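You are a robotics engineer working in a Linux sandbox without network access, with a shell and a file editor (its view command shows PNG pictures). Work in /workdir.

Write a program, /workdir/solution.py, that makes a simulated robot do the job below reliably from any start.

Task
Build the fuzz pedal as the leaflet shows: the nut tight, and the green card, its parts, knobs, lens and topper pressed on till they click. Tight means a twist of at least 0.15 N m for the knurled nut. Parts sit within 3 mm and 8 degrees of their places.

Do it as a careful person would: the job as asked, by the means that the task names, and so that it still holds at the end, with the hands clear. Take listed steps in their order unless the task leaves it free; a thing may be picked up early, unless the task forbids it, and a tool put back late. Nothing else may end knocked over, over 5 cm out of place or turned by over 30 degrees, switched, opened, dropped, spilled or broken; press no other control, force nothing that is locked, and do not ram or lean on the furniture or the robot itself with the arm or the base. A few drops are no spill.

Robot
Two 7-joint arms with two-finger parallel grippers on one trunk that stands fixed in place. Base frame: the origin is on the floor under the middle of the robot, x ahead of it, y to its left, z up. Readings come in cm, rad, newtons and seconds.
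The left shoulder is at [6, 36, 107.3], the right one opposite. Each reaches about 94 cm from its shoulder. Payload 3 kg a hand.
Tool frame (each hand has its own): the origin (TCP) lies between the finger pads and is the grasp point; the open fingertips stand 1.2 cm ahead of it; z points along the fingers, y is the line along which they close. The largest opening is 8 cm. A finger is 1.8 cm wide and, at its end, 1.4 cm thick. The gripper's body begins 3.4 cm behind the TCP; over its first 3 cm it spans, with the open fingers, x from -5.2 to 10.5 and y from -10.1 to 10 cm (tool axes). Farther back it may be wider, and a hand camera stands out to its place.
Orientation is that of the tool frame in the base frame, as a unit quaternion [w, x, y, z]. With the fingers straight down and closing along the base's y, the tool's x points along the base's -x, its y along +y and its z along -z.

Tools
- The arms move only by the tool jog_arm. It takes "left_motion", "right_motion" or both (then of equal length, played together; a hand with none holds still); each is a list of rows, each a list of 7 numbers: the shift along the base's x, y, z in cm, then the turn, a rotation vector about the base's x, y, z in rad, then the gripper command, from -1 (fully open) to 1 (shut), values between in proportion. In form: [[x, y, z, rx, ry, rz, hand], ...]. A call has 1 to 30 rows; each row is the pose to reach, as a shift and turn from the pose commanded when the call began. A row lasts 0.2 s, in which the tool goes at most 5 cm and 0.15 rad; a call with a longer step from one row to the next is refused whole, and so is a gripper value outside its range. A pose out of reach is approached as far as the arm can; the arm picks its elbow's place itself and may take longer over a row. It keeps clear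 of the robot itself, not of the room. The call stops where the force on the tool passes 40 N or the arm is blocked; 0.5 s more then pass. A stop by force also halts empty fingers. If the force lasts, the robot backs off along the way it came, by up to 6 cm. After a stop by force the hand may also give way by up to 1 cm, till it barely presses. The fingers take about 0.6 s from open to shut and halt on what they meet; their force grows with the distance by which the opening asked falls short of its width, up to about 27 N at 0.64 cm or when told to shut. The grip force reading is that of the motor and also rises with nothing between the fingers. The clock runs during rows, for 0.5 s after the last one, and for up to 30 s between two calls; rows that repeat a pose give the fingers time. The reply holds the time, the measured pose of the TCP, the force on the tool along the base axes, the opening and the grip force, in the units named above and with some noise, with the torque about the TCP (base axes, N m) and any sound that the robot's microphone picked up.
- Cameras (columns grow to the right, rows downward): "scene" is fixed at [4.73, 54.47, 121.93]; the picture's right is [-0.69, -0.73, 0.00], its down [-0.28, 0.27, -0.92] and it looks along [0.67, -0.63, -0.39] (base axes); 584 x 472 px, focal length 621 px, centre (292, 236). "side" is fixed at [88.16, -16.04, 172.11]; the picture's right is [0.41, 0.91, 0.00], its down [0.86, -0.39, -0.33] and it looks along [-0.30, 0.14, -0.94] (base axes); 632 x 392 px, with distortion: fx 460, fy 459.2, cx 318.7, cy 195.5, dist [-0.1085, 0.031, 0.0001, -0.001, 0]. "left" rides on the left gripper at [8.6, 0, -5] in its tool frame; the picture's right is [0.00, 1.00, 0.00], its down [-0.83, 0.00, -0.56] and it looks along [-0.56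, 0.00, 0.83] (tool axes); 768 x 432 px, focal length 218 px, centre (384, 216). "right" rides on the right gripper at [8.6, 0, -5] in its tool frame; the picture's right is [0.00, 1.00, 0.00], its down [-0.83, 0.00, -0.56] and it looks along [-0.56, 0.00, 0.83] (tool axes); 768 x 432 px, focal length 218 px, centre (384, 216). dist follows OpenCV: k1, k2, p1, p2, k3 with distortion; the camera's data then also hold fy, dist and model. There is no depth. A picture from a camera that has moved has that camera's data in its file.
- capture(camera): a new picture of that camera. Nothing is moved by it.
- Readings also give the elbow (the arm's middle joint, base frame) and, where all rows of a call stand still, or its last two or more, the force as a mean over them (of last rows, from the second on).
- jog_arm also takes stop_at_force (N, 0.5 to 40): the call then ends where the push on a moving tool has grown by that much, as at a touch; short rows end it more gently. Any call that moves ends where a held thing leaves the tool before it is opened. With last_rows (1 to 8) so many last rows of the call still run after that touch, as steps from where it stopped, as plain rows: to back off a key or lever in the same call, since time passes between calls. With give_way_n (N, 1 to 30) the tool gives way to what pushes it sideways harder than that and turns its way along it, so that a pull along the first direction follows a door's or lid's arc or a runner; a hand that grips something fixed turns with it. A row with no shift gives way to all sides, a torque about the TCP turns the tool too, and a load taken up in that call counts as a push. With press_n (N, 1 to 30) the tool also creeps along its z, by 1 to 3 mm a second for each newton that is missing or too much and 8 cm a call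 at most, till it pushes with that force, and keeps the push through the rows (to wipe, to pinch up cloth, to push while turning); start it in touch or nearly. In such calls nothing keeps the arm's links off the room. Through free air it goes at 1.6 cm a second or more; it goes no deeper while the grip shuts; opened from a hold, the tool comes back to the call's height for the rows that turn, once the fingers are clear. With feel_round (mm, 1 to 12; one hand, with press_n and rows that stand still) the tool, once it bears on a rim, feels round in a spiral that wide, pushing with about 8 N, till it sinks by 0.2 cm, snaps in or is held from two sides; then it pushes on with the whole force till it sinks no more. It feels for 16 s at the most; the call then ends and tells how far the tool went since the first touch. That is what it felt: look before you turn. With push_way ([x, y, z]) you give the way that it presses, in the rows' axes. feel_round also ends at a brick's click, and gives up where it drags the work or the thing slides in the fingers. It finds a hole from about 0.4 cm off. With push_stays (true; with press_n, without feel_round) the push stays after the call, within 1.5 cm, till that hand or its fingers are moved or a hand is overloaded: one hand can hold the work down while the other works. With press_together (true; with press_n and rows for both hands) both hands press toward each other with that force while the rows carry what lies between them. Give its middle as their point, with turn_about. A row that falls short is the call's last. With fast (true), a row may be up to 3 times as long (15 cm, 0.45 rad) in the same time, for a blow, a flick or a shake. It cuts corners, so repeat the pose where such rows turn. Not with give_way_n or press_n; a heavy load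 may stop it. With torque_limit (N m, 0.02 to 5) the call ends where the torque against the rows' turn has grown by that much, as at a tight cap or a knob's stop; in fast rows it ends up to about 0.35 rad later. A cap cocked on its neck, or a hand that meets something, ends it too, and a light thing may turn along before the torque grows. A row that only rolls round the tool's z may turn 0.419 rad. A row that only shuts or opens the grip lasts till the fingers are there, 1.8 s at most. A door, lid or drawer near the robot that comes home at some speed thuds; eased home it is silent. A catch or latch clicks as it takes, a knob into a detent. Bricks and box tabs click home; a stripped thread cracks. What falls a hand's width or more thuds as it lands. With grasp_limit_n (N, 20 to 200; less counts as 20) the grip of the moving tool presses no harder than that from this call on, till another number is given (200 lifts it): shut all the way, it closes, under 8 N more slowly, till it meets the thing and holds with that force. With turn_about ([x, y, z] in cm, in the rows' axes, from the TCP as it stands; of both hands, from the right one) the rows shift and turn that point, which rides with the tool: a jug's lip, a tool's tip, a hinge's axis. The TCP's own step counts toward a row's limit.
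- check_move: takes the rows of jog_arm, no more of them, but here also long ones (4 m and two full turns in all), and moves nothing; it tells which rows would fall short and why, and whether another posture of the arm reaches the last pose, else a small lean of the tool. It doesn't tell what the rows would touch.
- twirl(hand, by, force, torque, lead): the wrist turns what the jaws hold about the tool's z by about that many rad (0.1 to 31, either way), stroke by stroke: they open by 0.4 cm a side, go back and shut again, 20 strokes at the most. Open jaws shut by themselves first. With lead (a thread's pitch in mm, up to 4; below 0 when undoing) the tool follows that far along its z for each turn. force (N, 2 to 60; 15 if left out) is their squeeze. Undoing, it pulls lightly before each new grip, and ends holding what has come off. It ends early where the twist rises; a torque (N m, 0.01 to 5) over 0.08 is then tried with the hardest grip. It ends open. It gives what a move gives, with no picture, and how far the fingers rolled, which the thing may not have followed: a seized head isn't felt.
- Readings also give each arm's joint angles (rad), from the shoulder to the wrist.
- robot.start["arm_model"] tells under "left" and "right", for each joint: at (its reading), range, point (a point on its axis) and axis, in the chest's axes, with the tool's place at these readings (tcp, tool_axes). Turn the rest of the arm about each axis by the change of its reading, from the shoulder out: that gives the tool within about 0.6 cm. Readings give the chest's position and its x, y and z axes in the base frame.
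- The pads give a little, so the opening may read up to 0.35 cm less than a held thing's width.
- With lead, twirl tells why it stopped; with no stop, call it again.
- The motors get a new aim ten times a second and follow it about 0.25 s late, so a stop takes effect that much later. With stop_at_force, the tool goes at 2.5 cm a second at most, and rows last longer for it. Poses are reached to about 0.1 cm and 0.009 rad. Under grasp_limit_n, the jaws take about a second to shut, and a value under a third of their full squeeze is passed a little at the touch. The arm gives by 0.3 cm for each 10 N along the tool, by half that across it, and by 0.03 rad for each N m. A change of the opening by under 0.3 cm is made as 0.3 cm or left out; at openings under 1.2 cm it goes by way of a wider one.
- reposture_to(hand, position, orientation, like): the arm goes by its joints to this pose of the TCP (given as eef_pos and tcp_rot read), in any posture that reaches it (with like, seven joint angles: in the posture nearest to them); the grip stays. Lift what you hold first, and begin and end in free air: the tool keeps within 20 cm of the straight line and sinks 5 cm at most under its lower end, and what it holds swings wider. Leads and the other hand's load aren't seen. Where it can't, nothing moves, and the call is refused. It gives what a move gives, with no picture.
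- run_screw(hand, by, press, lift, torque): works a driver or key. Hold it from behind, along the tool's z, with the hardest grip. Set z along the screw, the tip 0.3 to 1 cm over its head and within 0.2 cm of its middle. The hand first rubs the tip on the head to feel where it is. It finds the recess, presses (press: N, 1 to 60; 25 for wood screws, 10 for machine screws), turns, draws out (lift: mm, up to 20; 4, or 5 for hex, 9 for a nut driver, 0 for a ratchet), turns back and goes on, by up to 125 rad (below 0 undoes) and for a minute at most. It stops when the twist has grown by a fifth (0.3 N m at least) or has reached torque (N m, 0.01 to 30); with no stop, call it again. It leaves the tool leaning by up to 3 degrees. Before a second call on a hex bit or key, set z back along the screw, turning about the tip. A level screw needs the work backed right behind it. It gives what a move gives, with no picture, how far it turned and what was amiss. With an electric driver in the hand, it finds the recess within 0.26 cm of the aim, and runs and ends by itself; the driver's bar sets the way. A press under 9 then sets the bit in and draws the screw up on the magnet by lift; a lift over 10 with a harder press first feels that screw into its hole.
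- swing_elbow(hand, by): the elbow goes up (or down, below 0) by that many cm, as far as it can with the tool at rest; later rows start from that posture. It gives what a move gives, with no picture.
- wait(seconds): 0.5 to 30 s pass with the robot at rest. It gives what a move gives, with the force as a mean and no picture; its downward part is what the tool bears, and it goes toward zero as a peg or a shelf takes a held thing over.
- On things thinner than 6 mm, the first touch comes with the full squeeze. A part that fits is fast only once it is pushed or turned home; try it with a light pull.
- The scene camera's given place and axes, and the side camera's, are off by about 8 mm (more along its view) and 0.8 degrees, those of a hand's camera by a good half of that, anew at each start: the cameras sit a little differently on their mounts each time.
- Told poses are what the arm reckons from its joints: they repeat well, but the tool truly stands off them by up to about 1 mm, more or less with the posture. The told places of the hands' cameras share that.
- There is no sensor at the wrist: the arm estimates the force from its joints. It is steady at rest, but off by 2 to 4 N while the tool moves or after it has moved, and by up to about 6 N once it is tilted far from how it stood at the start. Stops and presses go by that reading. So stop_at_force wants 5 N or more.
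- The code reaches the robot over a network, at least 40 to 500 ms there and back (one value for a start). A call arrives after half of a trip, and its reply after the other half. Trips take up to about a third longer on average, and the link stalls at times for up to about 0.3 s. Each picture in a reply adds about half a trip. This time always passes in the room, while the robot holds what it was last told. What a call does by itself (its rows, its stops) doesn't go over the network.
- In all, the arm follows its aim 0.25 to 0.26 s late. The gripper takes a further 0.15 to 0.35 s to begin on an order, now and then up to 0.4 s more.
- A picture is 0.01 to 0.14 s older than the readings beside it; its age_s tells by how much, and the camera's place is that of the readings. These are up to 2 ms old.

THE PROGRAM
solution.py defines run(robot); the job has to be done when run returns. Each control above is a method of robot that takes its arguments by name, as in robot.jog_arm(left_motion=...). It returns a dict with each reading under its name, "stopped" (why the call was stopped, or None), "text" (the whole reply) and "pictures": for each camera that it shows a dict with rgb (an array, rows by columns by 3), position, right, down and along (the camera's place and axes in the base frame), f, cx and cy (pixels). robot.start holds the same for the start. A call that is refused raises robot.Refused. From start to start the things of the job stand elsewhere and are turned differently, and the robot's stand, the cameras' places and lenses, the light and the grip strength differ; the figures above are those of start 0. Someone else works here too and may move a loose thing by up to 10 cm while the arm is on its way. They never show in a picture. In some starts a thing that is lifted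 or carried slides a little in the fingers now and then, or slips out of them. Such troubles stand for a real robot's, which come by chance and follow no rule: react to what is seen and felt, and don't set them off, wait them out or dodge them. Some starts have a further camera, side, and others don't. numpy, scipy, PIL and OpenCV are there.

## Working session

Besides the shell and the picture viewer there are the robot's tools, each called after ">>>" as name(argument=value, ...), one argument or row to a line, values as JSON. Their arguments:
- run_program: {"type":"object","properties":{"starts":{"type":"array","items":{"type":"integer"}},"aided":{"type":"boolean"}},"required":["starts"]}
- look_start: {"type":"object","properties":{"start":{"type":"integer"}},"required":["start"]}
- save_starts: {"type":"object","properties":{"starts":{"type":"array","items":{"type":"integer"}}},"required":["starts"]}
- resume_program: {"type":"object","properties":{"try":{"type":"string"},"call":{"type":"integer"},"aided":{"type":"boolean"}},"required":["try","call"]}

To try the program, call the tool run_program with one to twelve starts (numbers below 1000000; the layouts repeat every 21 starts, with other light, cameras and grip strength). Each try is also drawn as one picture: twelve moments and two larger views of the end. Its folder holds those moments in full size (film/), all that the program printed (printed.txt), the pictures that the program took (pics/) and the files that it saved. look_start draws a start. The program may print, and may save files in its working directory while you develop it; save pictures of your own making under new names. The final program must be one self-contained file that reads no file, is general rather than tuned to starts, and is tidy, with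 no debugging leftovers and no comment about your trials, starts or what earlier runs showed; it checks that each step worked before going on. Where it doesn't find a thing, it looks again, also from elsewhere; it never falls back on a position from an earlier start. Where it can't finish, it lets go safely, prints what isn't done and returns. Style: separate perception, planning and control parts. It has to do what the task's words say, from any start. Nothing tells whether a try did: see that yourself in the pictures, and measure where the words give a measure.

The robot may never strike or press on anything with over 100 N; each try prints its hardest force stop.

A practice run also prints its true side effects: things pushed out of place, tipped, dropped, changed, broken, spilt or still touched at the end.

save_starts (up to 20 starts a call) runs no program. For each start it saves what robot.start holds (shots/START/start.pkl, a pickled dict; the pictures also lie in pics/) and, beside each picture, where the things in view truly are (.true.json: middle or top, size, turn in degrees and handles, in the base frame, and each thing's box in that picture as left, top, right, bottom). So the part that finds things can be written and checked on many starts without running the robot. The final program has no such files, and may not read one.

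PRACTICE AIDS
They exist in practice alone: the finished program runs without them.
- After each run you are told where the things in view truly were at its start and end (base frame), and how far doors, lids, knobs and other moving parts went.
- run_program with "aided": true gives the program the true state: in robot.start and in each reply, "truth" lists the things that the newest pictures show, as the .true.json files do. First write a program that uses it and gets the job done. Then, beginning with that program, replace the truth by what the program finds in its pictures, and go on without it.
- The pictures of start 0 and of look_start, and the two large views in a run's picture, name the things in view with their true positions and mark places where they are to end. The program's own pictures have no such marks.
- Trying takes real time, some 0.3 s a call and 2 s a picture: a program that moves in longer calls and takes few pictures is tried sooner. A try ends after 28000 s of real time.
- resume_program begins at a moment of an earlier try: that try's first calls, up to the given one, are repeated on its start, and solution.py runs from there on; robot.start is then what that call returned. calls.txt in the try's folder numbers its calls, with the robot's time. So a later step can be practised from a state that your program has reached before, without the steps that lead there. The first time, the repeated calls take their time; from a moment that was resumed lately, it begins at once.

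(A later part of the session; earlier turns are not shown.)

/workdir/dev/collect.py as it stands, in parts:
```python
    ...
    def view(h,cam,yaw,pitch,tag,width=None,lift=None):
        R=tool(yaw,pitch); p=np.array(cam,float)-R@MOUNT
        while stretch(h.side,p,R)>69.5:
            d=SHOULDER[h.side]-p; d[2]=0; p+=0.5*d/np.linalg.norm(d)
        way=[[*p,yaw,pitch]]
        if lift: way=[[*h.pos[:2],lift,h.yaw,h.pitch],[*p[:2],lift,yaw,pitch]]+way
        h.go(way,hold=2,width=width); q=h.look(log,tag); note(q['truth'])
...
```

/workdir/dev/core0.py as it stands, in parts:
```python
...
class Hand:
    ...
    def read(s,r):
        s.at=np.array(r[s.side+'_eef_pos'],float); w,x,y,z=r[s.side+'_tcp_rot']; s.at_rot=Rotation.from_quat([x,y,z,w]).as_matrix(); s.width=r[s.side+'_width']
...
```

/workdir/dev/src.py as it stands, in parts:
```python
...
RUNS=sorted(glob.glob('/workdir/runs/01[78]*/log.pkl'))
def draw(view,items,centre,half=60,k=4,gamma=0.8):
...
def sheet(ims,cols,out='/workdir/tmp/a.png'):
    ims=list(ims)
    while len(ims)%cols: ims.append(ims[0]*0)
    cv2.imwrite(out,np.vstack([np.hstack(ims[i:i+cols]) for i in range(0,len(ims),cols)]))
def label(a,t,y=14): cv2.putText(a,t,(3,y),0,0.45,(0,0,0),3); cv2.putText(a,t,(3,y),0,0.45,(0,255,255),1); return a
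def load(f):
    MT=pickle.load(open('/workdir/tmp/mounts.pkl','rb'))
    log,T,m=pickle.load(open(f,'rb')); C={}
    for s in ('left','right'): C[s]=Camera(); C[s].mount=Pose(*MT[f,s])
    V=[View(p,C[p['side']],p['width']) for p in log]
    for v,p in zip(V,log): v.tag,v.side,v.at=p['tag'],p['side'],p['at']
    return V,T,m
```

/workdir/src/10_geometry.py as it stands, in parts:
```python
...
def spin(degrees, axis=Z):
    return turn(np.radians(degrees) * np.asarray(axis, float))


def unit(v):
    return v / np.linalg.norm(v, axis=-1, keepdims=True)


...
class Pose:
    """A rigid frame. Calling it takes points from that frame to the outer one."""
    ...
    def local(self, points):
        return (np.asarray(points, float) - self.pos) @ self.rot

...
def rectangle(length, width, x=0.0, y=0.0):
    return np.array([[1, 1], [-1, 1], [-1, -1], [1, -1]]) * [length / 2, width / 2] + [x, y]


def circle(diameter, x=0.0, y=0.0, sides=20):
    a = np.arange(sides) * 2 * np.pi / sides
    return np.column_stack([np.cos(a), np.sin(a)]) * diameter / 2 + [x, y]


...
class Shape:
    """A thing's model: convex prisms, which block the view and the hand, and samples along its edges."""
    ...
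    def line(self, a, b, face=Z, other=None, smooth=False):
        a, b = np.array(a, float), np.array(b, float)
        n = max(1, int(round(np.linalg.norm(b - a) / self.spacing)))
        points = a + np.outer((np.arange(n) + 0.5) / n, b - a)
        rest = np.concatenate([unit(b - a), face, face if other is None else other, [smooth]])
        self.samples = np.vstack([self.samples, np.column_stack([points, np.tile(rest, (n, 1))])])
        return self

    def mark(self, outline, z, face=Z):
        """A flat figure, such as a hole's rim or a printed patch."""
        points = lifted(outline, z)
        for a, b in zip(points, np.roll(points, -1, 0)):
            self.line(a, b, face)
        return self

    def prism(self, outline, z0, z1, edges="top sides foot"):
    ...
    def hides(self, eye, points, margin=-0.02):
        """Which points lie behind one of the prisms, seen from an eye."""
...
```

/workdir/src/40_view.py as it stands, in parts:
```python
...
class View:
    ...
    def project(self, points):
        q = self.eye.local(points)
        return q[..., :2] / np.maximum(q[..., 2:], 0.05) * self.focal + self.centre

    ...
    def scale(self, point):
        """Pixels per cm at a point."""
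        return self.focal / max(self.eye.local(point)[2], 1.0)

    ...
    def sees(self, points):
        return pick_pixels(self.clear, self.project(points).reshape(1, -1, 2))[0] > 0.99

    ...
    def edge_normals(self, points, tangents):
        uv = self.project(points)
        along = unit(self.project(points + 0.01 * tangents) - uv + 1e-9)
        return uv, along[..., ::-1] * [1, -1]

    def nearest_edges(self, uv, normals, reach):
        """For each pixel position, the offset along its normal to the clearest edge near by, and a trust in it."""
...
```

View /workdir/start0/pics/000_side.png

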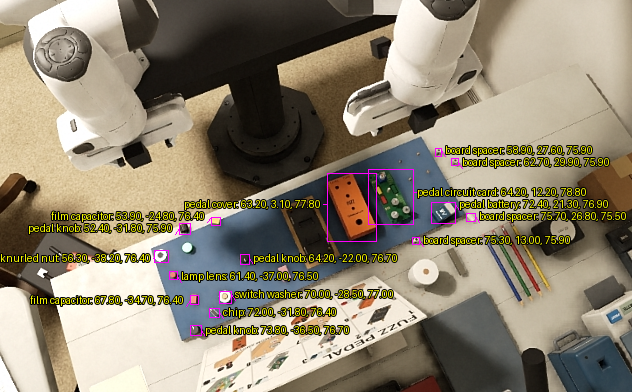

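```bash
cd /workdir && cat >> dev/src.py <<'E'
def ortho(view,c,z,hx,hy,ppc=40,gamma=0.7,ticks=True):
    xs=c[0]+hx-(np.arange(int(2*hx*ppc))+.5)/ppc; ys=c[1]+hy-(np.arange(int(2*hy*ppc))+.5)/ppc
    P=np.stack(np.broadcast_arrays(xs[:,None],ys[None,:],np.float64(z)),-1)
    a=cv2.remap(view.raw,*view.project(P).astype(np.float32).transpose(2,0,1),cv2.INTER_CUBIC)[...,::-1]
    a=np.ascontiguousarray((255*(a/255.)**gamma).astype(np.uint8))
    if ticks:
        for i in range(-int(hx),int(hx)+1):
            for j in range(-int(hy),int(hy)+1):
                cv2.circle(a,(int((hy-j)*ppc),int((hx-i)*ppc)),2 if i==j==0 else 1,(255,0,255),-1)
    return a
E
cat > tmp/t.py <<'E'
exec(open('/workdir/dev/src.py').read())
V,T,m=load('/workdir/runs/018_start43/log.pkl')
print(m)
for i,v in enumerate(V): print(i,v.side[0],v.tag[:28],(v.eye.pos-m).round(1),end=' | ')
for t in T: print(t['name'],t.get('middle'),t.get('turn'))
print(T[0])
E
python tmp/t.py
```

```text
[ 64.2 -12.   76. ]
0 l over [-23.8  29.8  33.7] | 1 l survey [-8.7 37.7 18. ] | 2 l survey [-8.7 25.7 18. ] | 3 l survey [-8.7 13.7 17.9] | 4 l survey [-1.6 16.6 18. ] | 5 l survey [ 2.4 26.3 18. ] | 6 l survey [ 4.3 37.7 17.9] | 7 l turn [-6.5  5.5 14.7] | 8 l turn [-7.  22.2 14.7] | 9 l turn [ 2.5 22.4 14.8] | 10 l turn [ 7.6 14.3 14.8] | 11 l nadir:pedal battery:71.1:18. [ 3.2 30.5 16.3] | 12 l near:pedal battery:71.1:18.6 [-0.9 30.3 16.5] | 13 l nadir:board spacer:53.1:9.2 [-14.4  20.9  15.3] | 14 l near:board spacer:53.1:9.2 [-19.5  25.8  13.2] | 15 l nadir:board spacer:54.9:18.6 [-12.5  30.4  16.3] | 16 l near:board spacer:54.9:18.6 [-17.4  25.6  14.2] | 17 l nadir:board spacer:73.1:11.2 [ 1.5 24.4 16.3] | 18 l near:board spacer:73.1:11.2 [ 1.1 23.  16.5] | 19 l nadir:board spacer:57.1:27.0 [-10.3  38.7  11.3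] | 20 l near:board spacer:57.1:27.0 [-11.5  30.6   9.1] | 21 r over [-22.8  -9.3  33.2] | 22 r survey [-7.9 -2.3 17.2] | 23 r survey [ -7.9 -15.3  17.2] | 24 r survey [ -8.  -28.3  17.3] | 25 r survey [  5.1 -28.3  17.2] | 26 r survey [  5.1 -15.3  17.3] | 27 r survey [ 3.2 -2.9 17.2] | 28 r turn [-5.7  4.9 14.2] | 29 r turn [ -6.8 -10.1  14.2] | 30 r turn [  1.8 -10.8  14.3] | 31 r turn [ 6.7 -3.6 14.2] | 32 r nadir:switch washer:70.0:-33 [  3.4 -20.8  11.6] | 33 r near:switch washer:70.0:-33. [  1.  -28.6   9.8] | 34 r nadir:chip:53.8:-30.0 [-12.8 -17.3  11.5] | 35 r near:chip:53.8:-30.0 [-14.1 -10.2   9.8] | 36 r nadir:film capacitor:64.4:-2 [-2.2 -7.8 15.5] | 37 r near:film capacitor:64.4:-20 [-3.5 -0.7 13.7] | 38 r nadir:film capacitor:76.0:-2 [  4.9 -13.8  10.5] | 39 r near:film capacitor:76.0:-25 [  4.8 -13.2  10.8] | 40 r nadir:knurled nut:58.3:-44.2 [ -8.3 -31.5  11.5] | 41 r near:knurled nut:58.3:-44.2 [-10.8 -39.2   9.8] | 42 r nadir:pedal knob:57.3:-36.0 [ -9.3 -23.2  11.5] | 43 r near:pedal knob:57.3:-36.0 [-11.8 -31.1   9.8] | 44 r nadir:pedal knob:52.3:-39.3 [-14.4 -26.5  10.5] | 45 r near:pedal knob:52.3:-39.3 [-15.6 -19.5   8.7] | 46 r nadir:pedal knob:52.3:-19.9 [-14.4  -7.2  14.5] | 47 r near:pedal knob:52.3:-19.9 [-19.   -2.9  12.7] | 48 r nadir:lamp lens:64.7:-43.5 [ -1.9 -30.7  11.5] | 49 r near:lamp lens:64.7:-43.5 [ -4.4 -38.7   9.7] | 50 r nadir:topper:71.0:-41.8 [  4.4 -29.1  11.5] | 51 r near:topper:71.0:-41.8 [ -0.2 -29.1  11.8] | pedal battery None None
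board spacer None None
board spacer None None
board spacer None None
board spacer None None
pedal cover None None
switch washer None None
pedal circuit card None None
chip None None
film capacitor None None
film capacitor None None
knurled nut None None
pedal knob None None
pedal knob None None
pedal knob None None
lamp lens None None
topper None None
pedal knob None None
{'name': 'pedal battery', 'centre': [71.1, 18.6, 76.9], 'size': [2.6, 4.8, 1.8], 'yaw': -95.0, 'tilt': 0, 'foot_top_z': [76.0, 77.7]}
```

```bash
cd /workdir && cat > tmp/t.py <<'E'
exec(open('/workdir/dev/src.py').read())
V,T,m=load('/workdir/runs/018_start43/log.pkl')
sheet([ortho(V[i],m,76.3,8.3,4.6,44,0.55) for i in (28,29,30,31)],4)
E
python tmp/t.py
```

```text
(no output)
```

View /workdir/tmp/a.png

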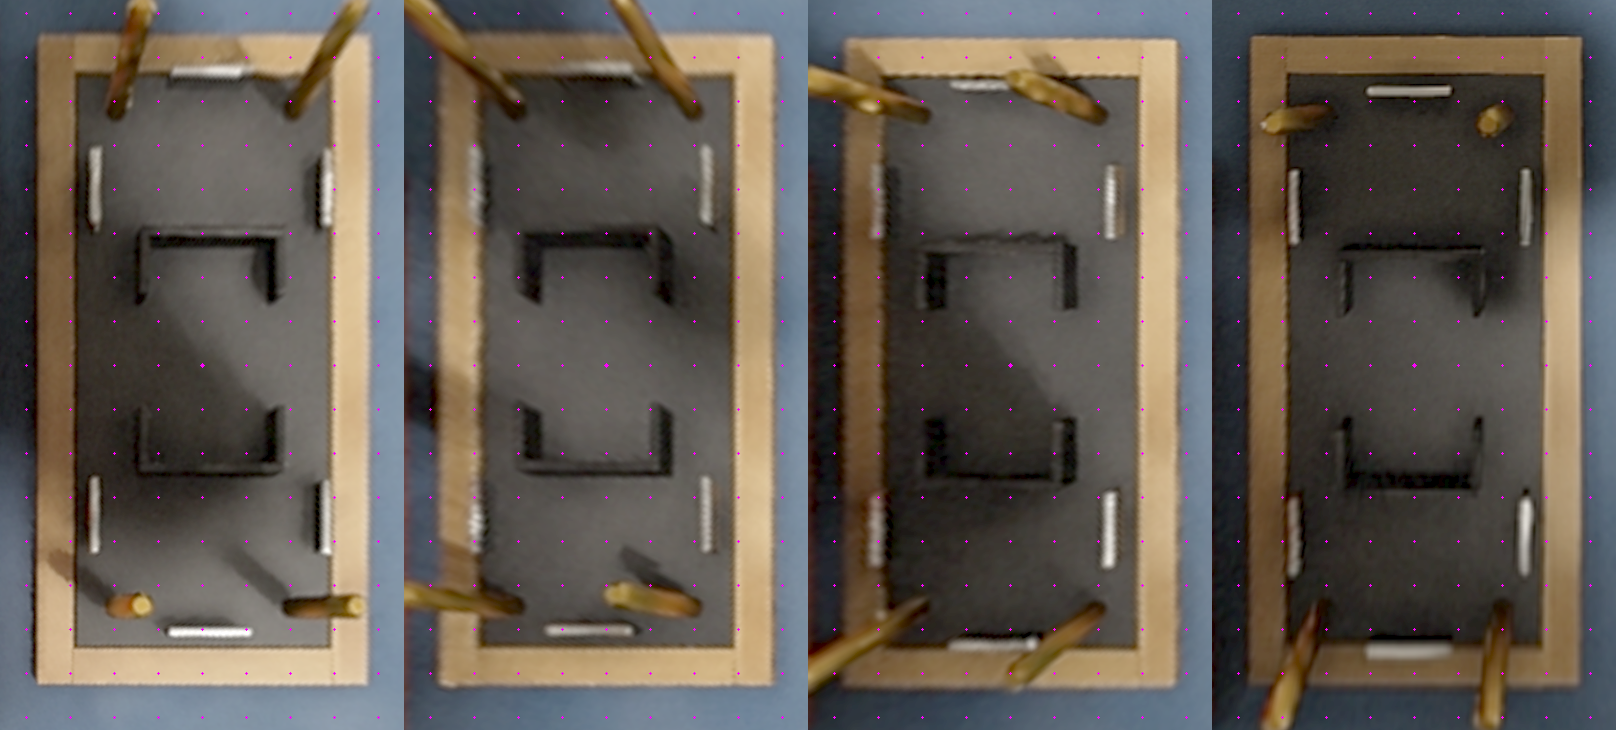

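```bash
cd /workdir && cat > tmp/t.py <<'E'
exec(open('/workdir/dev/src.py').read())
V,T,m=load('/workdir/runs/018_start43/log.pkl')
c=[t for t in T if 'card' in t['name']][0]; print(c)
k=[t for t in T if 'cover' in t['name']][0]; print(k)
sheet([ortho(V[i],c['centre'],77.06,7.3,3.6,54,0.6) for i in (8,10)]+[ortho(V[i],k['centre'],79.7,7.3,3.6,54,0.8) for i in (7,31)],4)
E
python tmp/t.py
```

```text
{'name': 'pedal circuit card', 'centre': [64.2, 7.2, 78.8], 'size': [5.0, 12.2, 3.8], 'yaw': -90.0, 'tilt': 0, 'foot_top_z': [76.9, 80.7]}
{'name': 'pedal cover', 'centre': [62.2, -4.3, 77.8], 'size': [5.8, 13.0, 3.7], 'yaw': -90.0, 'tilt': 0, 'foot_top_z': [76.0, 79.7]}
```

View /workdir/tmp/a.png

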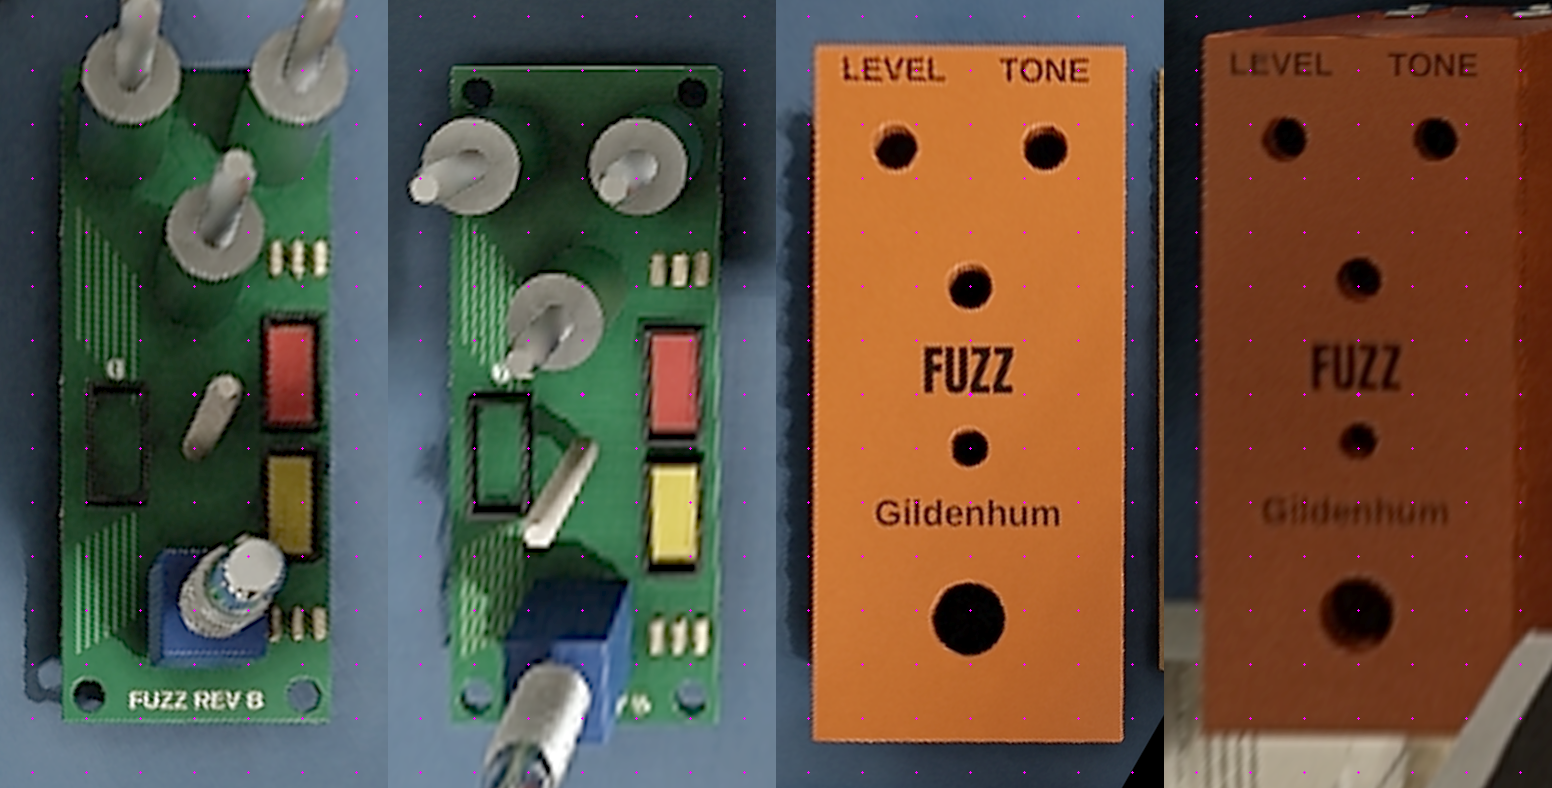

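```bash
cd /workdir && cat > dev/dims.py <<'E'
exec(open('/workdir/dev/src.py').read())
def R(l,w,z0,z1,x=0,y=0,e='top'): return ('p',rectangle(l,w,x,y),z0,z1,e)
def C(d,z0,z1,x=0,y=0,e='top'): return ('p',circle(d,x,y),z0,z1,e)
def M(o,z): return ('m',o,z)
def mk(parts):
    s=Shape(0.2); ids=[]
    for i,p in enumerate(parts.values()):
        n=len(s.samples)
        s.prism(*p[1:]) if p[0]=='p' else s.mark(*p[1:])
        ids+= [i]*(len(s.samples)-n)
    return s,np.array(ids)
nest={'outer':R(14.7,7.5,0,0.3),'inner':M(rectangle(13.05,5.85),0.3)}
for i,(x,y) in enumerate(product((5.6,-5.6),(2,-2))): nest[f'post{i}']=C(0.45,0.3,2.7,x,y,'sides')
card={'board':R(12.2,5,0,0.16)}
for i,(x,y) in enumerate(product((5.6,-5.6),(2,-2))): card[f'hole{i}']=M(circle(0.58,x,y),0.16)
for i,(x,y) in enumerate([(2.1,0),(4.7,1.35),(4.7,-1.35)]):
    card[f'pot{i}']=C(1.6,0.16,1.55,x,y); card[f'shaft{i}']=C(0.6,1.55,2.9,x,y,'sides'); 
card['led']=C(0.45,0.16,2.7,-1,0,'sides')
card['box']=R(1.8,1.8,0.16,1.6,-4.2,0)
card['bush']=C(1.2,1.6,3.0,-4.2,0,'sides')
card['plunger']=C(0.9,3.0,3.8,-4.2,0,'top')
card['red']=R(2.15,1.15,0.16,0.5,0.33,-1.72); card['yellow']=R(2.15,1.15,0.16,0.5,-2.1,-1.72); card['chip']=R(2.3,1.15,0.16,0.5,-1,1.55)
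cover={'box':R(13,5.8,0,3.7),'h0':M(circle(0.8,2.1,0),3.7),'h1':M(circle(0.8,4.7,1.35),3.7),'h2':M(circle(0.8,4.7,-1.35),3.7),'led':M(circle(0.66,-1,0),3.7),'sw':M(circle(1.32,-4.2,0),3.7)}
def study(name,parts,where):
    s,ids=mk(parts); acc={i:[] for i in range(len(parts))}
    for f in RUNS:
        V,T,m=load(f); pose=where(T,m)
        if pose is None: continue
        V=[v for v in V if v.tag in('turn','survey') and np.linalg.norm(v.eye.pos-pose.pos)<22]
        out=[]
        for side in ('left','right'):
            vs=[v for v in V if v.side==side]
            if len(vs)<3: continue
            p,met=fit(s,pose,vs,(.3,.3,.3,.5,.5,2),(5,4,3,2,2))
            out.append(f'{side[0]}{len(vs)} {met:.2f} {(p.pos-pose.pos).round(2)} {np.degrees(Rotation.from_matrix(p.rot@pose.rot.T).as_rotvec()).round(1)}')
            for v in vs:
                pv,_=fit(s,p,[v],(.03,.03,.03,.1,.1,.2),(2,2))
                eye=pv.local(v.eye.pos); S=s.samples; tw=eye-S[:,:3]
                a,b=(S[:,6:9]*tw).sum(1)>0,(S[:,9:12]*tw).sum(1)>0
                k=np.where(S[:,12]>0,a!=b,a|b)&~s.hides(eye,S[:,:3])&v.sees(pv(S[:,:3]))
                if not k.any(): continue
                P=pv(S[k,:3]); uv,n=v.edge_normals(P,S[k,3:6]@pv.rot.T); off,tr=v.nearest_edges(uv,n,2)
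                q=v.eye.local(P); pull=np.column_stack([n,-(n*q[:,:2]).sum(1)/q[:,2]])*v.focal/q[:,2:]@v.eye.rot.T@pv.rot
                o=np.where(S[k,12:]>0,S[k,6:9]+S[k,9:12],np.cross(S[k,3:6],Z)); o=unit(o+1e-9)
                J=np.column_stack([pull,(pull*o).sum(1)*o[:,0]**2,(pull*o).sum(1)*o[:,1]**2,off,tr])
                for i in acc: acc[i].append(J[ids[k]==i])
        print(name,f[-15:-8],*out)
    for i,n in enumerate(parts):
        J=np.vstack(acc[i]); x=np.zeros(5)
        for _ in range(10):
            r=J[:,5]-J[:,:5]@x; w=J[:,6]/(1+(r/.5)**2)**1.5
            x=np.linalg.solve(J[:,:5].T@(J[:,:5]*w[:,None])+np.eye(5)*300,J[:,:5].T@(w*J[:,5]))
        print(f'{n:8s} n={len(J):5d} shift {x[:3]} grow {2*x[3:]} good {np.mean(w):.2f}')
def tp(name,dz):
    def w(T,m):
        t=[t for t in T if name in t['name']]
        if not t: return None
        t=t[-1]; return Pose([*t['centre'][:2],dz],spin(t['yaw']+90))
    return w
if 'n' in sys.argv[1]: study('nest',nest,lambda T,m:Pose(m))
if 'c' in sys.argv[1]: study('card',card,tp('card',76.9))
if 'k' in sys.argv[1]: study('cover',cover,tp('cover',76))
E
time python dev/dims.py nck
```

```text
nest start10 r6 0.79 [-0.02  0.02 -0.02] [ 0.2 -0.   0. ]
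nest _start8 r6 0.78 [-0.   -0.11 -0.06] [ 0.1  0.1 -0.1]
nest start42 r6 0.80 [-0.13  0.1  -0.07] [0.  0.2 0.2]
nest start43 r6 0.81 [ 0.09 -0.02  0.02] [-0.1 -0.1 -0.1]
nest start44 r6 0.80 [0.05 0.04 0.09] [ 0.2 -0.1  0.1]
nest start47 r6 0.79 [ 0.02 -0.03 -0.03] [ 0.1  0.1 -0. ]
nest start48 r6 0.76 [-0.03  0.    0.02] [ 0.1  0.1 -0. ]
nest start51 r6 0.82 [-0.   -0.08 -0.03] [-0.1  0.1  0. ]
nest start54 r6 0.78 [ 0.02 -0.08  0.05] [-0.2 -0.1  0. ]
nest start55 r6 0.81 [ 0.03  0.03 -0.02] [ 0.1 -0.1 -0.1]
nest start56 r6 0.82 [-0.07 -0.15 -0.04] [ 0.   0.1 -0. ]
nest start57 r6 0.83 [-0.03 -0.01  0.01] [ 0.1  0.1 -0. ]
nest start58 r6 0.65 [ 0.03 -0.04  0.11] [-0.2  0.5  0.2]
nest start59 r6 0.69 [ 0.    0.02 -0.05] [ 0.3 -0.1 -0.1]
outer    n=17537 shift [-0.002 -0.003  0.006] grow [-0.001 -0.011] good 0.77
inner    n=14831 shift [-0.001  0.004 -0.001] grow [0.006 0.016] good 0.70
post0    n= 2016 shift [0.007 0.006 0.   ] grow [0.038 0.028] good 0.35
post1    n= 1968 shift [ 0.013  0.003 -0.   ] grow [0.032 0.014] good 0.38
post2    n= 1868 shift [-0.001  0.004 -0.   ] grow [0.03  0.009] good 0.35
post3    n= 1868 shift [0.002 0.006 0.   ] grow [0.03  0.031] good 0.40
card start10 l8 0.64 [ 0.   -0.01  0.04] [-0.1 -0.   0. ]
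card _start8 l8 0.56 [-0.08 -0.05  0.05] [-0.5 -0.2 -0. ]
card start42 l8 0.55 [0.01 0.03 0.05] [-0.1 -0.3  0.1]
card start43 l8 0.59 [ 0.01 -0.04 -0.07] [ 0.2 -0.   0.1]
card start44 l8 0.58 [ 0.03 -0.15 -0.01] [ 0.  -0.3 -0.3]
card start47 l8 0.46 [-0.08  0.04 -0.13] [-0.4 -0.2  0.3]
card start48 l8 0.53 [-0.04  0.04  0.03] [ 0.5 -0.6 -0. ]
card start51 l8 0.49 [-0.09  0.01 -0.03] [ 0.4 -0.3  0.1]
card start54 l8 0.45 [-0.   -0.04  0.01] [-0.6 -0.1  0.1]
card start55 l8 0.56 [0.03 0.   0.07] [-0.3 -0.3  0. ]
card start56 l8 0.48 [ 0.04 -0.09  0.06] [-0.2 -0.5  0. ]
card start57 l8 0.63 [-0.03  0.06  0.04] [-0.  -0.2  0.1]
card start58 l8 0.36 [-0.11  0.05 -0.18] [-0.   0.3  0. ]
card start59 l8 0.59 [0.06 0.02 0.06] [-0.  -0.2 -0. ]
board    n=15989 shift [ 0.009  0.001 -0.002] grow [-0.002  0.016] good 0.45
hole0    n= 1072 shift [ 0.008 -0.006  0.028] grow [0.036 0.016] good 0.33
hole1    n= 1130 shift [ 0.012 -0.008  0.029] grow [0.01  0.017] good 0.33
hole2    n= 1968 shift [0.01  0.    0.026] grow [-0.01  0.01] good 0.46
hole3    n= 1900 shift [-0.01  -0.014  0.04 ] grow [0.045 0.013] good 0.46
pot0     n= 1850 shift [-0.06   0.     0.052] grow [0.053 0.045] good 0.59
shaft0   n= 1372 shift [-0.045 -0.006 -0.   ] grow [-0.042  0.004] good 0.31
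pot1     n= 1929 shift [-0.061  0.043  0.04 ] grow [0.043 0.043] good 0.57
shaft1   n= 1518 shift [-0.04   0.031 -0.   ] grow [-0.018  0.   ] good 0.33
pot2     n= 1754 shift [-0.06  -0.051  0.039] grow [0.046 0.051] good 0.54
shaft2   n= 1367 shift [-0.025 -0.045  0.   ] grow [-0.066  0.02 ] good 0.27
led      n= 2912 shift [ 0.017 -0.007  0.   ] grow [0.055 0.083] good 0.52
box      n= 2950 shift [ 0.008 -0.014 -0.022] grow [-0.026 -0.02 ] good 0.39
bush     n= 1391 shift [0.024 0.003 0.   ] grow [0.031 0.002] good 0.57
plunger  n= 1695 shift [ 0.016  0.008 -0.03 ] grow [-0.026 -0.047] good 0.33
red      n= 3666 shift [-0.006 -0.008  0.043] grow [-0.127 -0.065] good 0.32
yellow   n= 3629 shift [ 0.021 -0.018  0.034] grow [-0.1   -0.054] good 0.29
chip     n= 3686 shift [-0.007 -0.025 -0.025] grow [ 0.01  -0.061] good 0.31
cover start10 l6 0.78 [-0.   -0.    0.05] [ 0.1 -0.   0.1]
cover _start8 l6 0.75 [-0.07 -0.07  0.05] [-0.1  0.1 -0.1]
cover start42 l6 0.75 [0.03 0.02 0.09] [-0.1  0.   0.5] r3 0.64 [-0.11  0.1  -0.05] [-0.3 -0.1  0.3]
cover start43 l6 0.74 [-0.05  0.04 -0.  ] [ 0.6 -0.2 -0.2] r4 0.69 [ 0.11 -0.01  0.01] [-0.  -0.2 -0.4]
cover start44 l6 0.67 [-0.02 -0.17  0.04] [ 0.1  0.  -0.3]
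cover start47 l6 0.55 [-0.02 -0.08 -0.11] [-0.7 -0.3  0.4]
cover start48 l6 0.75 [-0.02 -0.01  0.05] [-0.2 -0.1  0.3] r3 0.62 [-0.01  0.03  0.  ] [-0.1 -0.3  0.1]
cover start51 l6 0.74 [-0.05 -0.03 -0.  ] [-0.3  0.   0.1] r3 0.70 [ 0.03 -0.08 -0.05] [-0.1 -0.1 -0. ]
cover start54 l6 0.65 [ 0.   -0.06  0.01] [ 0.2 -0.2  0.1]
cover start55 l6 0.78 [ 0.03 -0.    0.06] [-0.1 -0.1  0. ]
cover start56 l6 0.66 [ 0.05 -0.07  0.11] [-0.1 -0.4  0.3]
cover start57 l6 0.75 [-0.02  0.06  0.04] [ 0.1 -0.1  0.1] r3 0.62 [-0.06  0.04 -0.04] [ 0.2 -0.3 -0.7]
cover start58 l6 0.48 [-0.18 -0.04 -0.04] [ 0.   0.7 -0.1]
cover start59 l6 0.74 [0.04 0.03 0.08] [ 0.2 -0.1  0. ]
box      n=16081 shift [0.005 0.001 0.   ] grow [0.    0.005] good 0.64
h0       n= 1856 shift [-0.086 -0.007 -0.002] grow [-0.012 -0.027] good 0.56
h1       n= 1711 shift [-0.077  0.048 -0.002] grow [-0.017 -0.023] good 0.52
h2       n= 1819 shift [-0.084 -0.053 -0.   ] grow [-0.023 -0.023] good 0.52
led      n= 1874 shift [ 0.008 -0.007 -0.002] grow [-0.     0.007] good 0.63
sw       n= 1741 shift [ 0.004 -0.003  0.002] grow [0.023 0.04 ] good 0.64
real	0m5.812s
user	0m5.388s
sys	0m0.574s
```

```bash
cd /workdir
cat > tmp/t.py <<'E'
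exec(open('/workdir/dev/src.py').read())
want=sys.argv[1].split(','); N=int(sys.argv[2]); ims={w:[] for w in want}
for f in RUNS:
    V,T,m=load(f)
    for v in V:
        if v.tag.startswith('near'):
            _,n,x,y=v.tag.split(':')
            for w in want:
                if w in n:
                    t=min([t for t in T if t['name']==n],key=lambda t:abs(t['centre'][0]-float(x))+abs(t['centre'][1]-float(y)))
                    s=v.scale(t['centre'])
                    if s<13: continue
                    a=draw(v,[],t['centre'],32 if 'batt' not in w else 64,3 if 'batt' not in w else 1.5,0.8); label(a,f"{f[-10:-8]} t{t.get('tilt')} z{t['centre'][2]}")
                    ims[w].append((t.get('tilt',0),a))
out=[]
for w in want:
    L=sorted(ims[w],key=lambda p:p[0] or 0); print(w,len(L),[p[0] for p in L])
    out+=[L[int(i)][1] for i in np.linspace(0,len(L)-1,N)]
sheet(out,8)
E
python tmp/t.py knob,lens,nut,topper,washer 8
```

```text
knob 42 [0, 0, 0, 0, 0, 0, 0, 0, 0, 0, 0, 0, 0, 0, 0, 0, 0, 0, 0, 0, 0, 0, 0, 0, 0, 0, 0, 0, 0, 0, 0, 0, 0, 37, 86, 87, 90, 90, 90, 90, 90, 90]
lens 14 [0, 0, 0, 0, 0, 0, 0, 0, 0, 0, 0, 0, 90, 90]
nut 14 [0, 0, 0, 0, 0, 0, 0, 0, 0, 27, 27, 28, 31, 35]
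topper 12 [0, 0, 0, 0, 0, 0, 0, 0, 0, 0, 0, 0]
washer 14 [0, 0, 0, 0, 0, 0, 0, 0, 0, 0, 0, 0, 0, 0]
```

View /workdir/tmp/a.png

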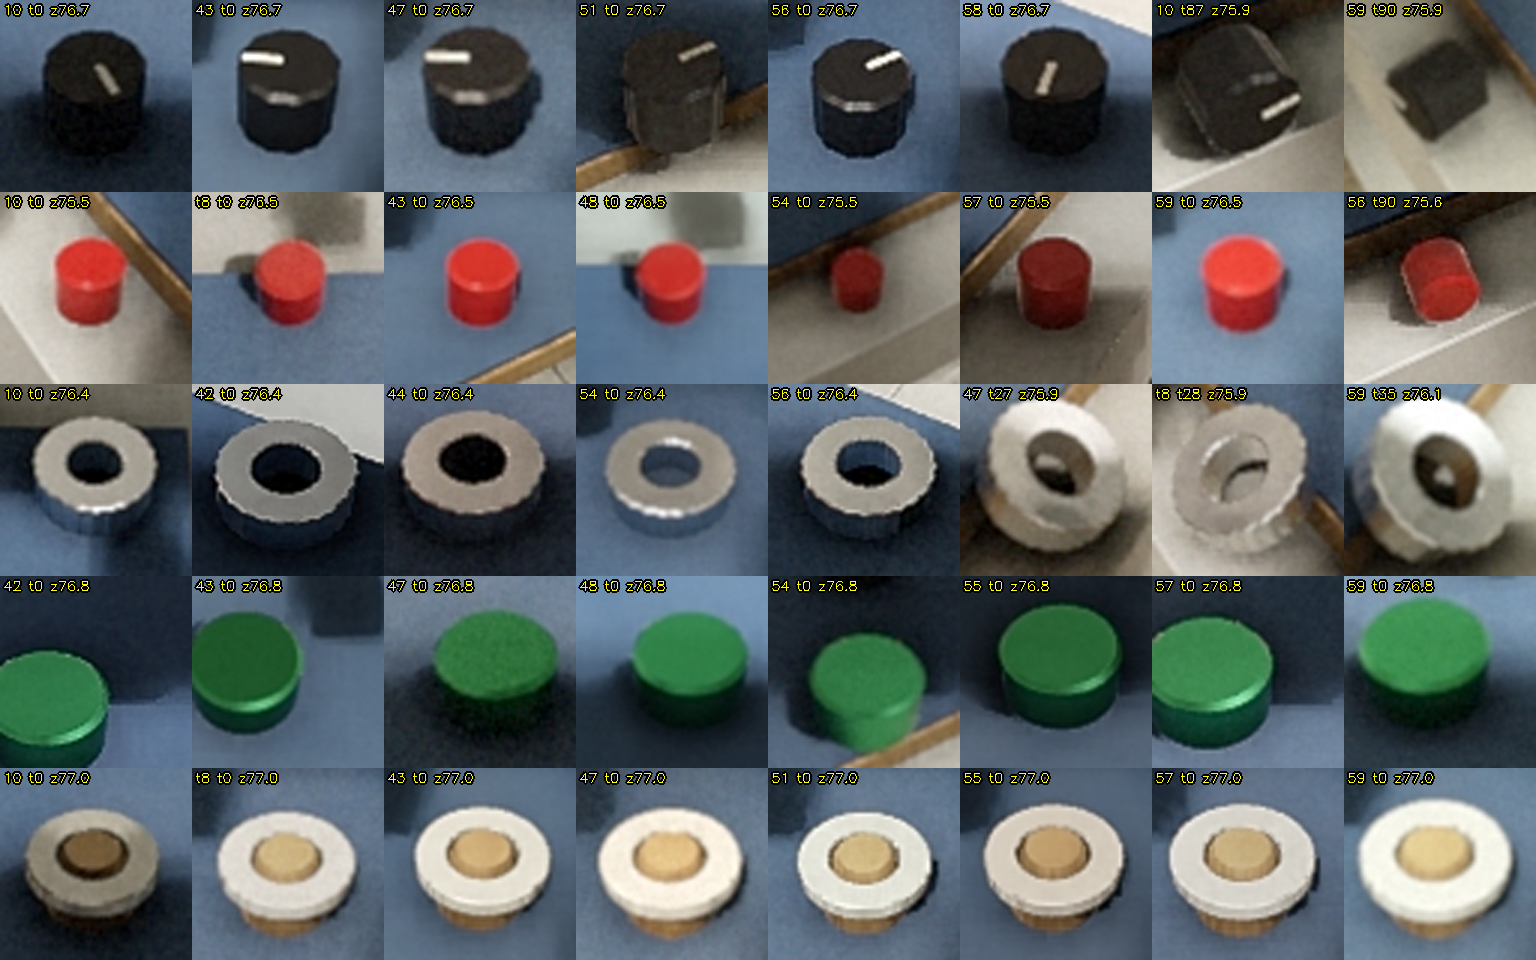

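```bash
cd /workdir && python tmp/t.py capac,chip,spacer,batt 8 && cat tmp/list.txt | head -30 | cut -c1-400
```

```text
capac 28 [0, 0, 0, 0, 0, 0, 0, 43, 90, 90, 90, 90, 90, 90, 90, 90, 90, 90, 90, 90, 90, 90, 90, 90, 90, 90, 90, 180]
chip 12 [0, 0, 0, 0, 0, 0, 0, 0, 0, 0, 90, 90]
spacer 46 [0, 0, 0, 0, 0, 0, 0, 0, 0, 0, 0, 0, 0, 0, 0, 0, 0, 0, 0, 0, 0, 0, 0, 0, 0, 0, 0, 0, 0, 0, 0, 0, 0, 0, 0, 0, 0, 0, 0, 0, 0, 0, 0, 0, 90, 90]
batt 13 [0, 0, 0, 0, 0, 0, 0, 0, 0, 0, 18, 23, 28]
--- start 0 4
  board spacer         [58.9, 27.6, 75.9] yaw 53.0 tilt 0 [75.0, 76.9] 
  board spacer         [62.7, 29.9, 75.9] yaw -2.0 tilt 0 [75.0, 76.9] 
  board spacer         [75.3, 13.0, 75.9] yaw -28.0 tilt 0 [75.0, 76.9] 
  board spacer         [75.7, 26.8, 75.5] yaw -73.0 tilt 90 [74.8, 76.1] 
  chip                 [72.0, -31.8, 76.4] yaw 117.0 tilt 0 [76.0, 76.8] 
  film capacitor       [53.9, -24.8, 76.4] yaw -163.0 tilt 90 [76.0, 76.8] 
  film capacitor       [67.8, -34.7, 76.4] yaw 66.0 tilt 90 [76.0, 76.8] 
  knurled nut          [56.3, -38.2, 76.4] yaw 90.0 tilt 0 [76.0, 76.8] 
  lamp lens            [61.4, -37.0, 76.5] yaw -15.0 tilt 0 [76.0, 77.1] 
  pedal battery        [72.4, 21.3, 76.9] yaw 8.0 tilt 0 [76.0, 77.7] 
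  pedal circuit card   [64.2, 12.2, 78.8] yaw -90.0 tilt 0 [76.9, 80.7] 
  pedal cover          [63.2, 3.1, 77.8] yaw 87.0 tilt 0 [76.0, 79.7] 
  pedal knob           [52.4, -31.8, 75.9] yaw -92.0 tilt 90 [74.6, 77.2] 
  pedal knob           [64.2, -22.0, 76.7] yaw -90.0 tilt 0 [76.0, 77.5] 
  pedal knob           [73.8, -36.5, 76.7] yaw 92.0 tilt 0 [76.0, 77.5] 
  switch washer        [70.0, -28.5, 77.0] yaw -90.0 tilt 0 [76.9, 77.2] 
--- start 1 4
  board spacer         [53.1, 9.2, 75.9] yaw -169.0 tilt 0 [75.0, 76.9] 
  board spacer         [54.9, 18.6, 76.9] yaw 160.0 tilt 0 [76.0, 77.9] 
  board spacer         [57.1, 27.0, 75.9] yaw 142.0 tilt 0 [75.0, 76.9] 
  board spacer         [73.1, 11.2, 76.9] yaw -137.0 tilt 0 [76.0, 77.9] 
  chip                 [53.8, -30.0, 76.4] yaw -46.0 tilt 0 [76.0, 76.8] 
  film capacitor       [64.4, -20.5, 76.6] yaw -90.0 tilt 0 [76.0, 77.2] 
  film capacitor       [76.0, -25.9, 75.6] yaw 7.0 tilt 180 [75.0, 76.2] 
  knurled nut          [58.3, -44.2, 76.4] yaw 13.0 tilt 0 [76.0, 76.8] 
  lamp lens            [64.7, -43.5, 76.5] yaw 122.0 tilt 0 [76.0, 77.1] 
  pedal battery        [71.1, 18.6, 76.9] yaw -95.0 tilt 0 [76.0, 77.7] 
  pedal circuit card   [64.2, 7.2, 78.8] yaw -90.0 tilt 0 [76.9, 80.7] 
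  pedal cover          [62.2, -4.3, 77.8] yaw -90.0 tilt 0 [76.0, 79.7] 
```

View /workdir/tmp/a.png

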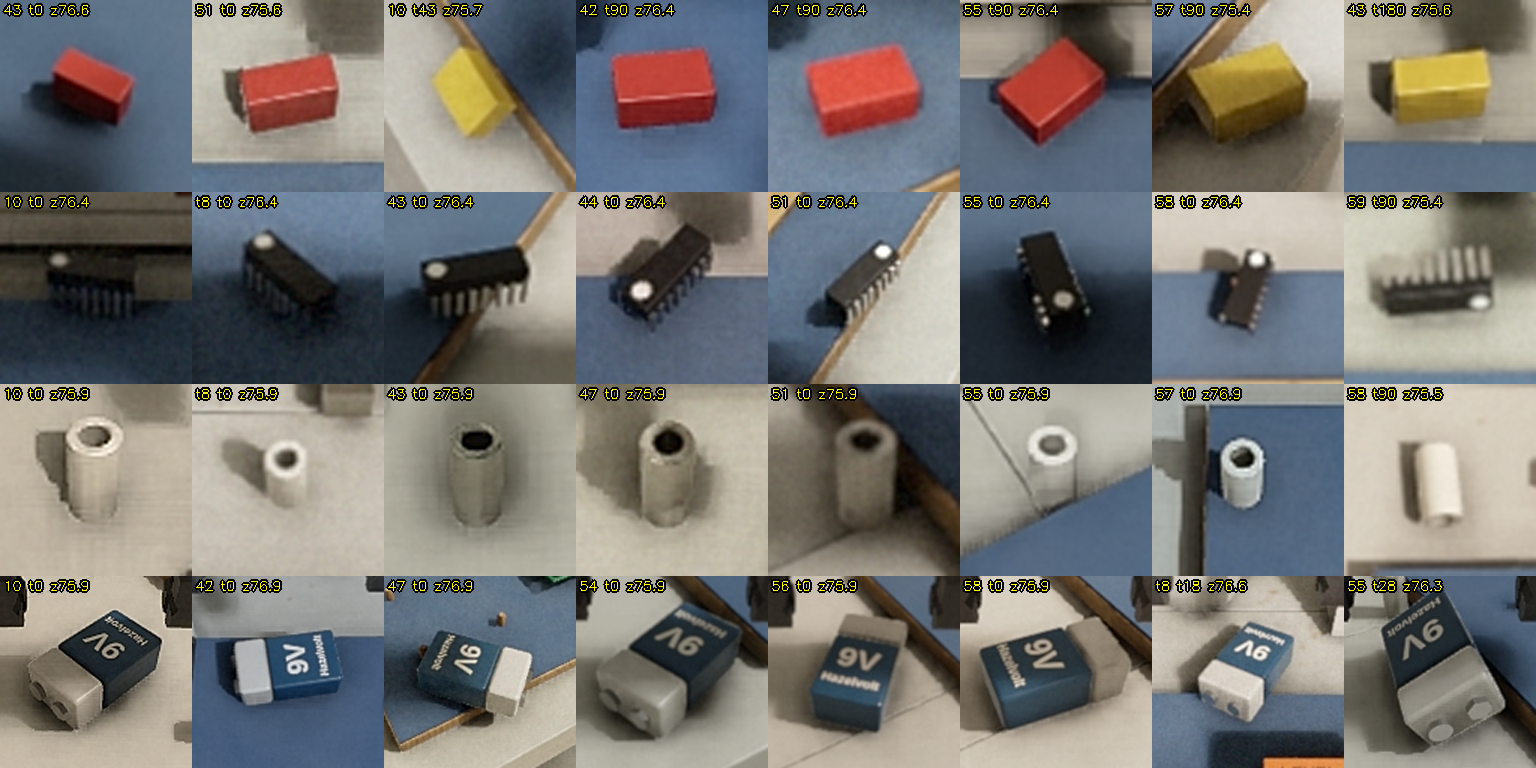

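```bash
cd /workdir && cat > tmp/t.py <<'E'
import re,numpy as np
txt=open('tmp/list.txt').read().split('--- start ')[1:]
for b in txt[:21]:
    L=b.split('\n'); n=L[0].split()[0]; it=[]
    for l in L[1:]:
        m=re.match(r'\s+(.+?)\s+\[(.*?)\] yaw (\S+) tilt (\S+)',l)
        if m: it.append((m[1].split()[-1],np.array(eval(m[2])),float(m[3]),m[4]))
    c=[i for i in it if i[0]=='card'][0][1]; mat=c[:2]+[0,-19.2]
    s=f'L{n} mat({mat[0]:.0f},{mat[1]:.0f}):'
    for nm,p,yaw,t in it:
        d=p[:2]-mat; low={'spacer':76.3,'capacitor':76,'chip':76,'nut':76.3,'lens':76,'battery':76.8,'knob':76.3}.get(nm,0)
        if t!='0' or p[2]<low or nm=='cover' or (nm=='chip' and p[2]>76.5):
            if nm=='spacer' and t=='0' and (abs(d[0])>12.2 or d[1]>34.2): continue
            s+=f' {nm[:4]}({d[0]:.1f},{d[1]:.1f},{p[2]-76:.1f})'+(f't{t}' if t!='0' else '')+(f'y{yaw+90:.0f}' if nm=='cover' else '')
    print(s)
E
python tmp/t.py
```

```text
L0 mat(64,-7): spac(11.1,20.0,-0.1) spac(11.5,33.8,-0.5)t90 capa(-10.3,-17.8,0.4)t90 capa(3.6,-27.7,0.4)t90 cove(-1.0,10.1,1.8)y177 knob(-11.8,-24.8,-0.1)t90
L1 mat(64,-12): spac(-11.1,21.2,-0.1) capa(11.8,-13.9,-0.4)t180 cove(-2.0,7.7,1.8)y0 knob(-11.9,-27.3,-0.3) knob(-11.9,-7.9,-0.3)
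L2 mat(54,-2): spac(-10.0,34.0,-0.1) spac(11.2,17.4,-0.1) capa(3.3,-30.1,0.4)t90 capa(8.5,-28.4,0.4)t90 lens(11.6,-10.1,-0.4)t90 cove(0.0,10.8,1.8)y0 knob(-12.6,-10.6,-0.1)t90 knob(-11.6,-13.5,-0.3)
L3 mat(59,-7): chip(6.2,-8.5,1.0) capa(-9.1,-29.7,0.4)t90 capa(-2.5,-31.9,0.4)t90 batt(13.3,25.0,-0.1) cove(0.0,10.8,1.8)y0
L4 mat(54,-12): capa(-11.5,-19.5,-0.6)t90 capa(-9.4,0.0,0.4)t90 batt(13.2,29.2,-0.1) cove(0.0,10.8,1.8)y0 knob(-12.5,-9.6,-0.1)t90
L5 mat(69,3): chip(6.2,-8.5,1.0) capa(-12.8,-12.0,-0.6)t90 capa(2.0,-30.9,0.4)t90 nut(-11.5,-24.0,-0.1)t27 cove(0.0,10.8,1.8)y0
L6 mat(54,3): spac(9.7,33.9,-0.1) spac(11.6,18.3,-0.1) spac(11.8,25.2,-0.1) capa(11.6,-20.9,-0.4) nut(-11.3,-26.7,0.0)t31 cove(-3.9,7.8,1.8)y-3 knob(-11.5,-19.8,-0.1)t86
L7 mat(54,-12): capa(-11.7,-11.4,-0.6)t90 capa(4.2,-31.9,0.4)t90 nut(-11.0,-27.4,0.1)t38 batt(12.2,34.1,-0.1) cove(0.0,10.8,1.8)y0 knob(-11.6,-21.5,-0.3)
L8 mat(59,-12): capa(-12.8,-1.9,-0.6)t90 capa(-12.2,-8.5,-0.6)t90 nut(-11.4,-19.4,-0.1)t28 batt(11.4,14.4,0.6)t18 cove(0.0,10.8,1.8)y0 knob(-11.7,-14.2,0.1)t37
L9 mat(64,-7): spac(1.7,34.1,-0.1) spac(11.1,20.4,-0.1) capa(12.1,-24.5,-0.4) batt(10.9,25.4,0.8)t23 cove(-5.5,8.4,1.8)y185
L10 mat(74,-7): capa(-11.2,-7.9,-0.3)t43 capa(2.0,-29.4,0.4)t90 lens(-11.7,-17.7,-0.5) batt(-5.3,39.8,-0.1) cove(0.0,10.8,1.8)y0 knob(-12.8,-0.7,-0.1)t90 knob(-12.5,-27.3,-0.1)t87
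L11 mat(54,-2): capa(-11.7,-22.4,-0.6)t90 capa(-7.4,-30.3,0.4)t90 cove(0.0,10.8,1.8)y0
L12 mat(69,8): capa(-9.8,-17.4,0.4)t90 capa(12.3,-13.8,-0.1)t90 lens(-11.7,-1.7,-0.5) batt(-9.3,36.7,-0.1) cove(0.0,10.8,1.8)y0
L13 mat(69,-7): spac(1.8,33.9,-0.1) capa(-12.6,-2.8,-0.4) capa(9.8,-27.3,0.4)t90 lens(-11.4,-20.0,-0.5) batt(-3.6,34.7,0.3)t28 cove(0.0,10.8,1.8)y0 knob(-11.4,-24.8,-0.1)t90
L14 mat(49,-2): spac(-8.3,33.9,-0.1) chip(6.2,-8.5,1.0) capa(-11.1,-10.2,0.0)t90 capa(5.0,-30.4,0.4)t90 lens(-12.2,-27.8,-0.4)t90 batt(3.5,36.5,-0.1) cove(0.0,10.8,1.8)y0 knob(-11.8,-19.4,-0.3) knob(-11.7,-23.6,-0.3)
L15 mat(54,-7): chip(13.3,-17.0,-0.6)t90 capa(-11.6,-20.3,-0.6)t90 capa(2.6,-28.4,0.4)t90 nut(-11.5,-13.1,-0.1)t27 lens(-11.8,-28.6,-0.5) cove(0.0,10.8,1.8)y0
L16 mat(49,8): spac(12.2,27.2,-0.1) spac(12.8,31.4,-0.5)t90 capa(-11.4,-1.5,-0.6)t90 lens(-11.2,-24.7,-0.5) batt(2.1,36.9,-0.1) cove(-6.2,10.8,1.8)y-4 knob(-12.7,-18.3,-0.1)t90
L17 mat(64,-2): spac(4.7,33.9,-0.1) chip(12.5,-13.9,-0.6)t90 capa(-3.7,-32.9,0.4)t90 capa(6.2,-26.0,0.4)t90 nut(-11.1,-17.6,0.1)t35 cove(0.0,10.8,1.8)y0 knob(-12.5,-1.8,-0.1)t90
L18 mat(64,-7): capa(-11.9,-14.4,-0.6)t90 capa(-0.4,-24.9,0.4)t90 nut(11.2,-30.8,0.0)t32 lens(-11.7,-2.2,-0.5) cove(0.0,10.8,1.8)y0
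L19 mat(59,-7): capa(-9.6,0.9,0.4)t90 capa(3.2,-27.7,0.4)t90 batt(4.5,38.4,-0.1) cove(0.0,10.8,1.8)y0
```

```bash
cd /workdir && cat > tmp/t.py <<'E'
exec(open('/workdir/dev/src.py').read())
ims=[]
for f in RUNS[2:14:2]+RUNS[1:2]+RUNS[9:10]:
    V,T,m=load(f)
    row=[]
    for side,y in (('left',25),('right',-15)):
        v=[v for v in V if v.side==side and v.tag=='over'][0]
        row.append(ortho(v,m+[7,y,0],75,22,20,9,0.7,False))
    a=np.hstack(row)
    cv2.line(a,(0,int((29-15)*9)),(720,int((29-15)*9)),(255,0,255),1)
    ims.append(label(a,f[-10:-8]))
sheet(ims,2)
E
python tmp/t.py
```

```text
(no output)
```

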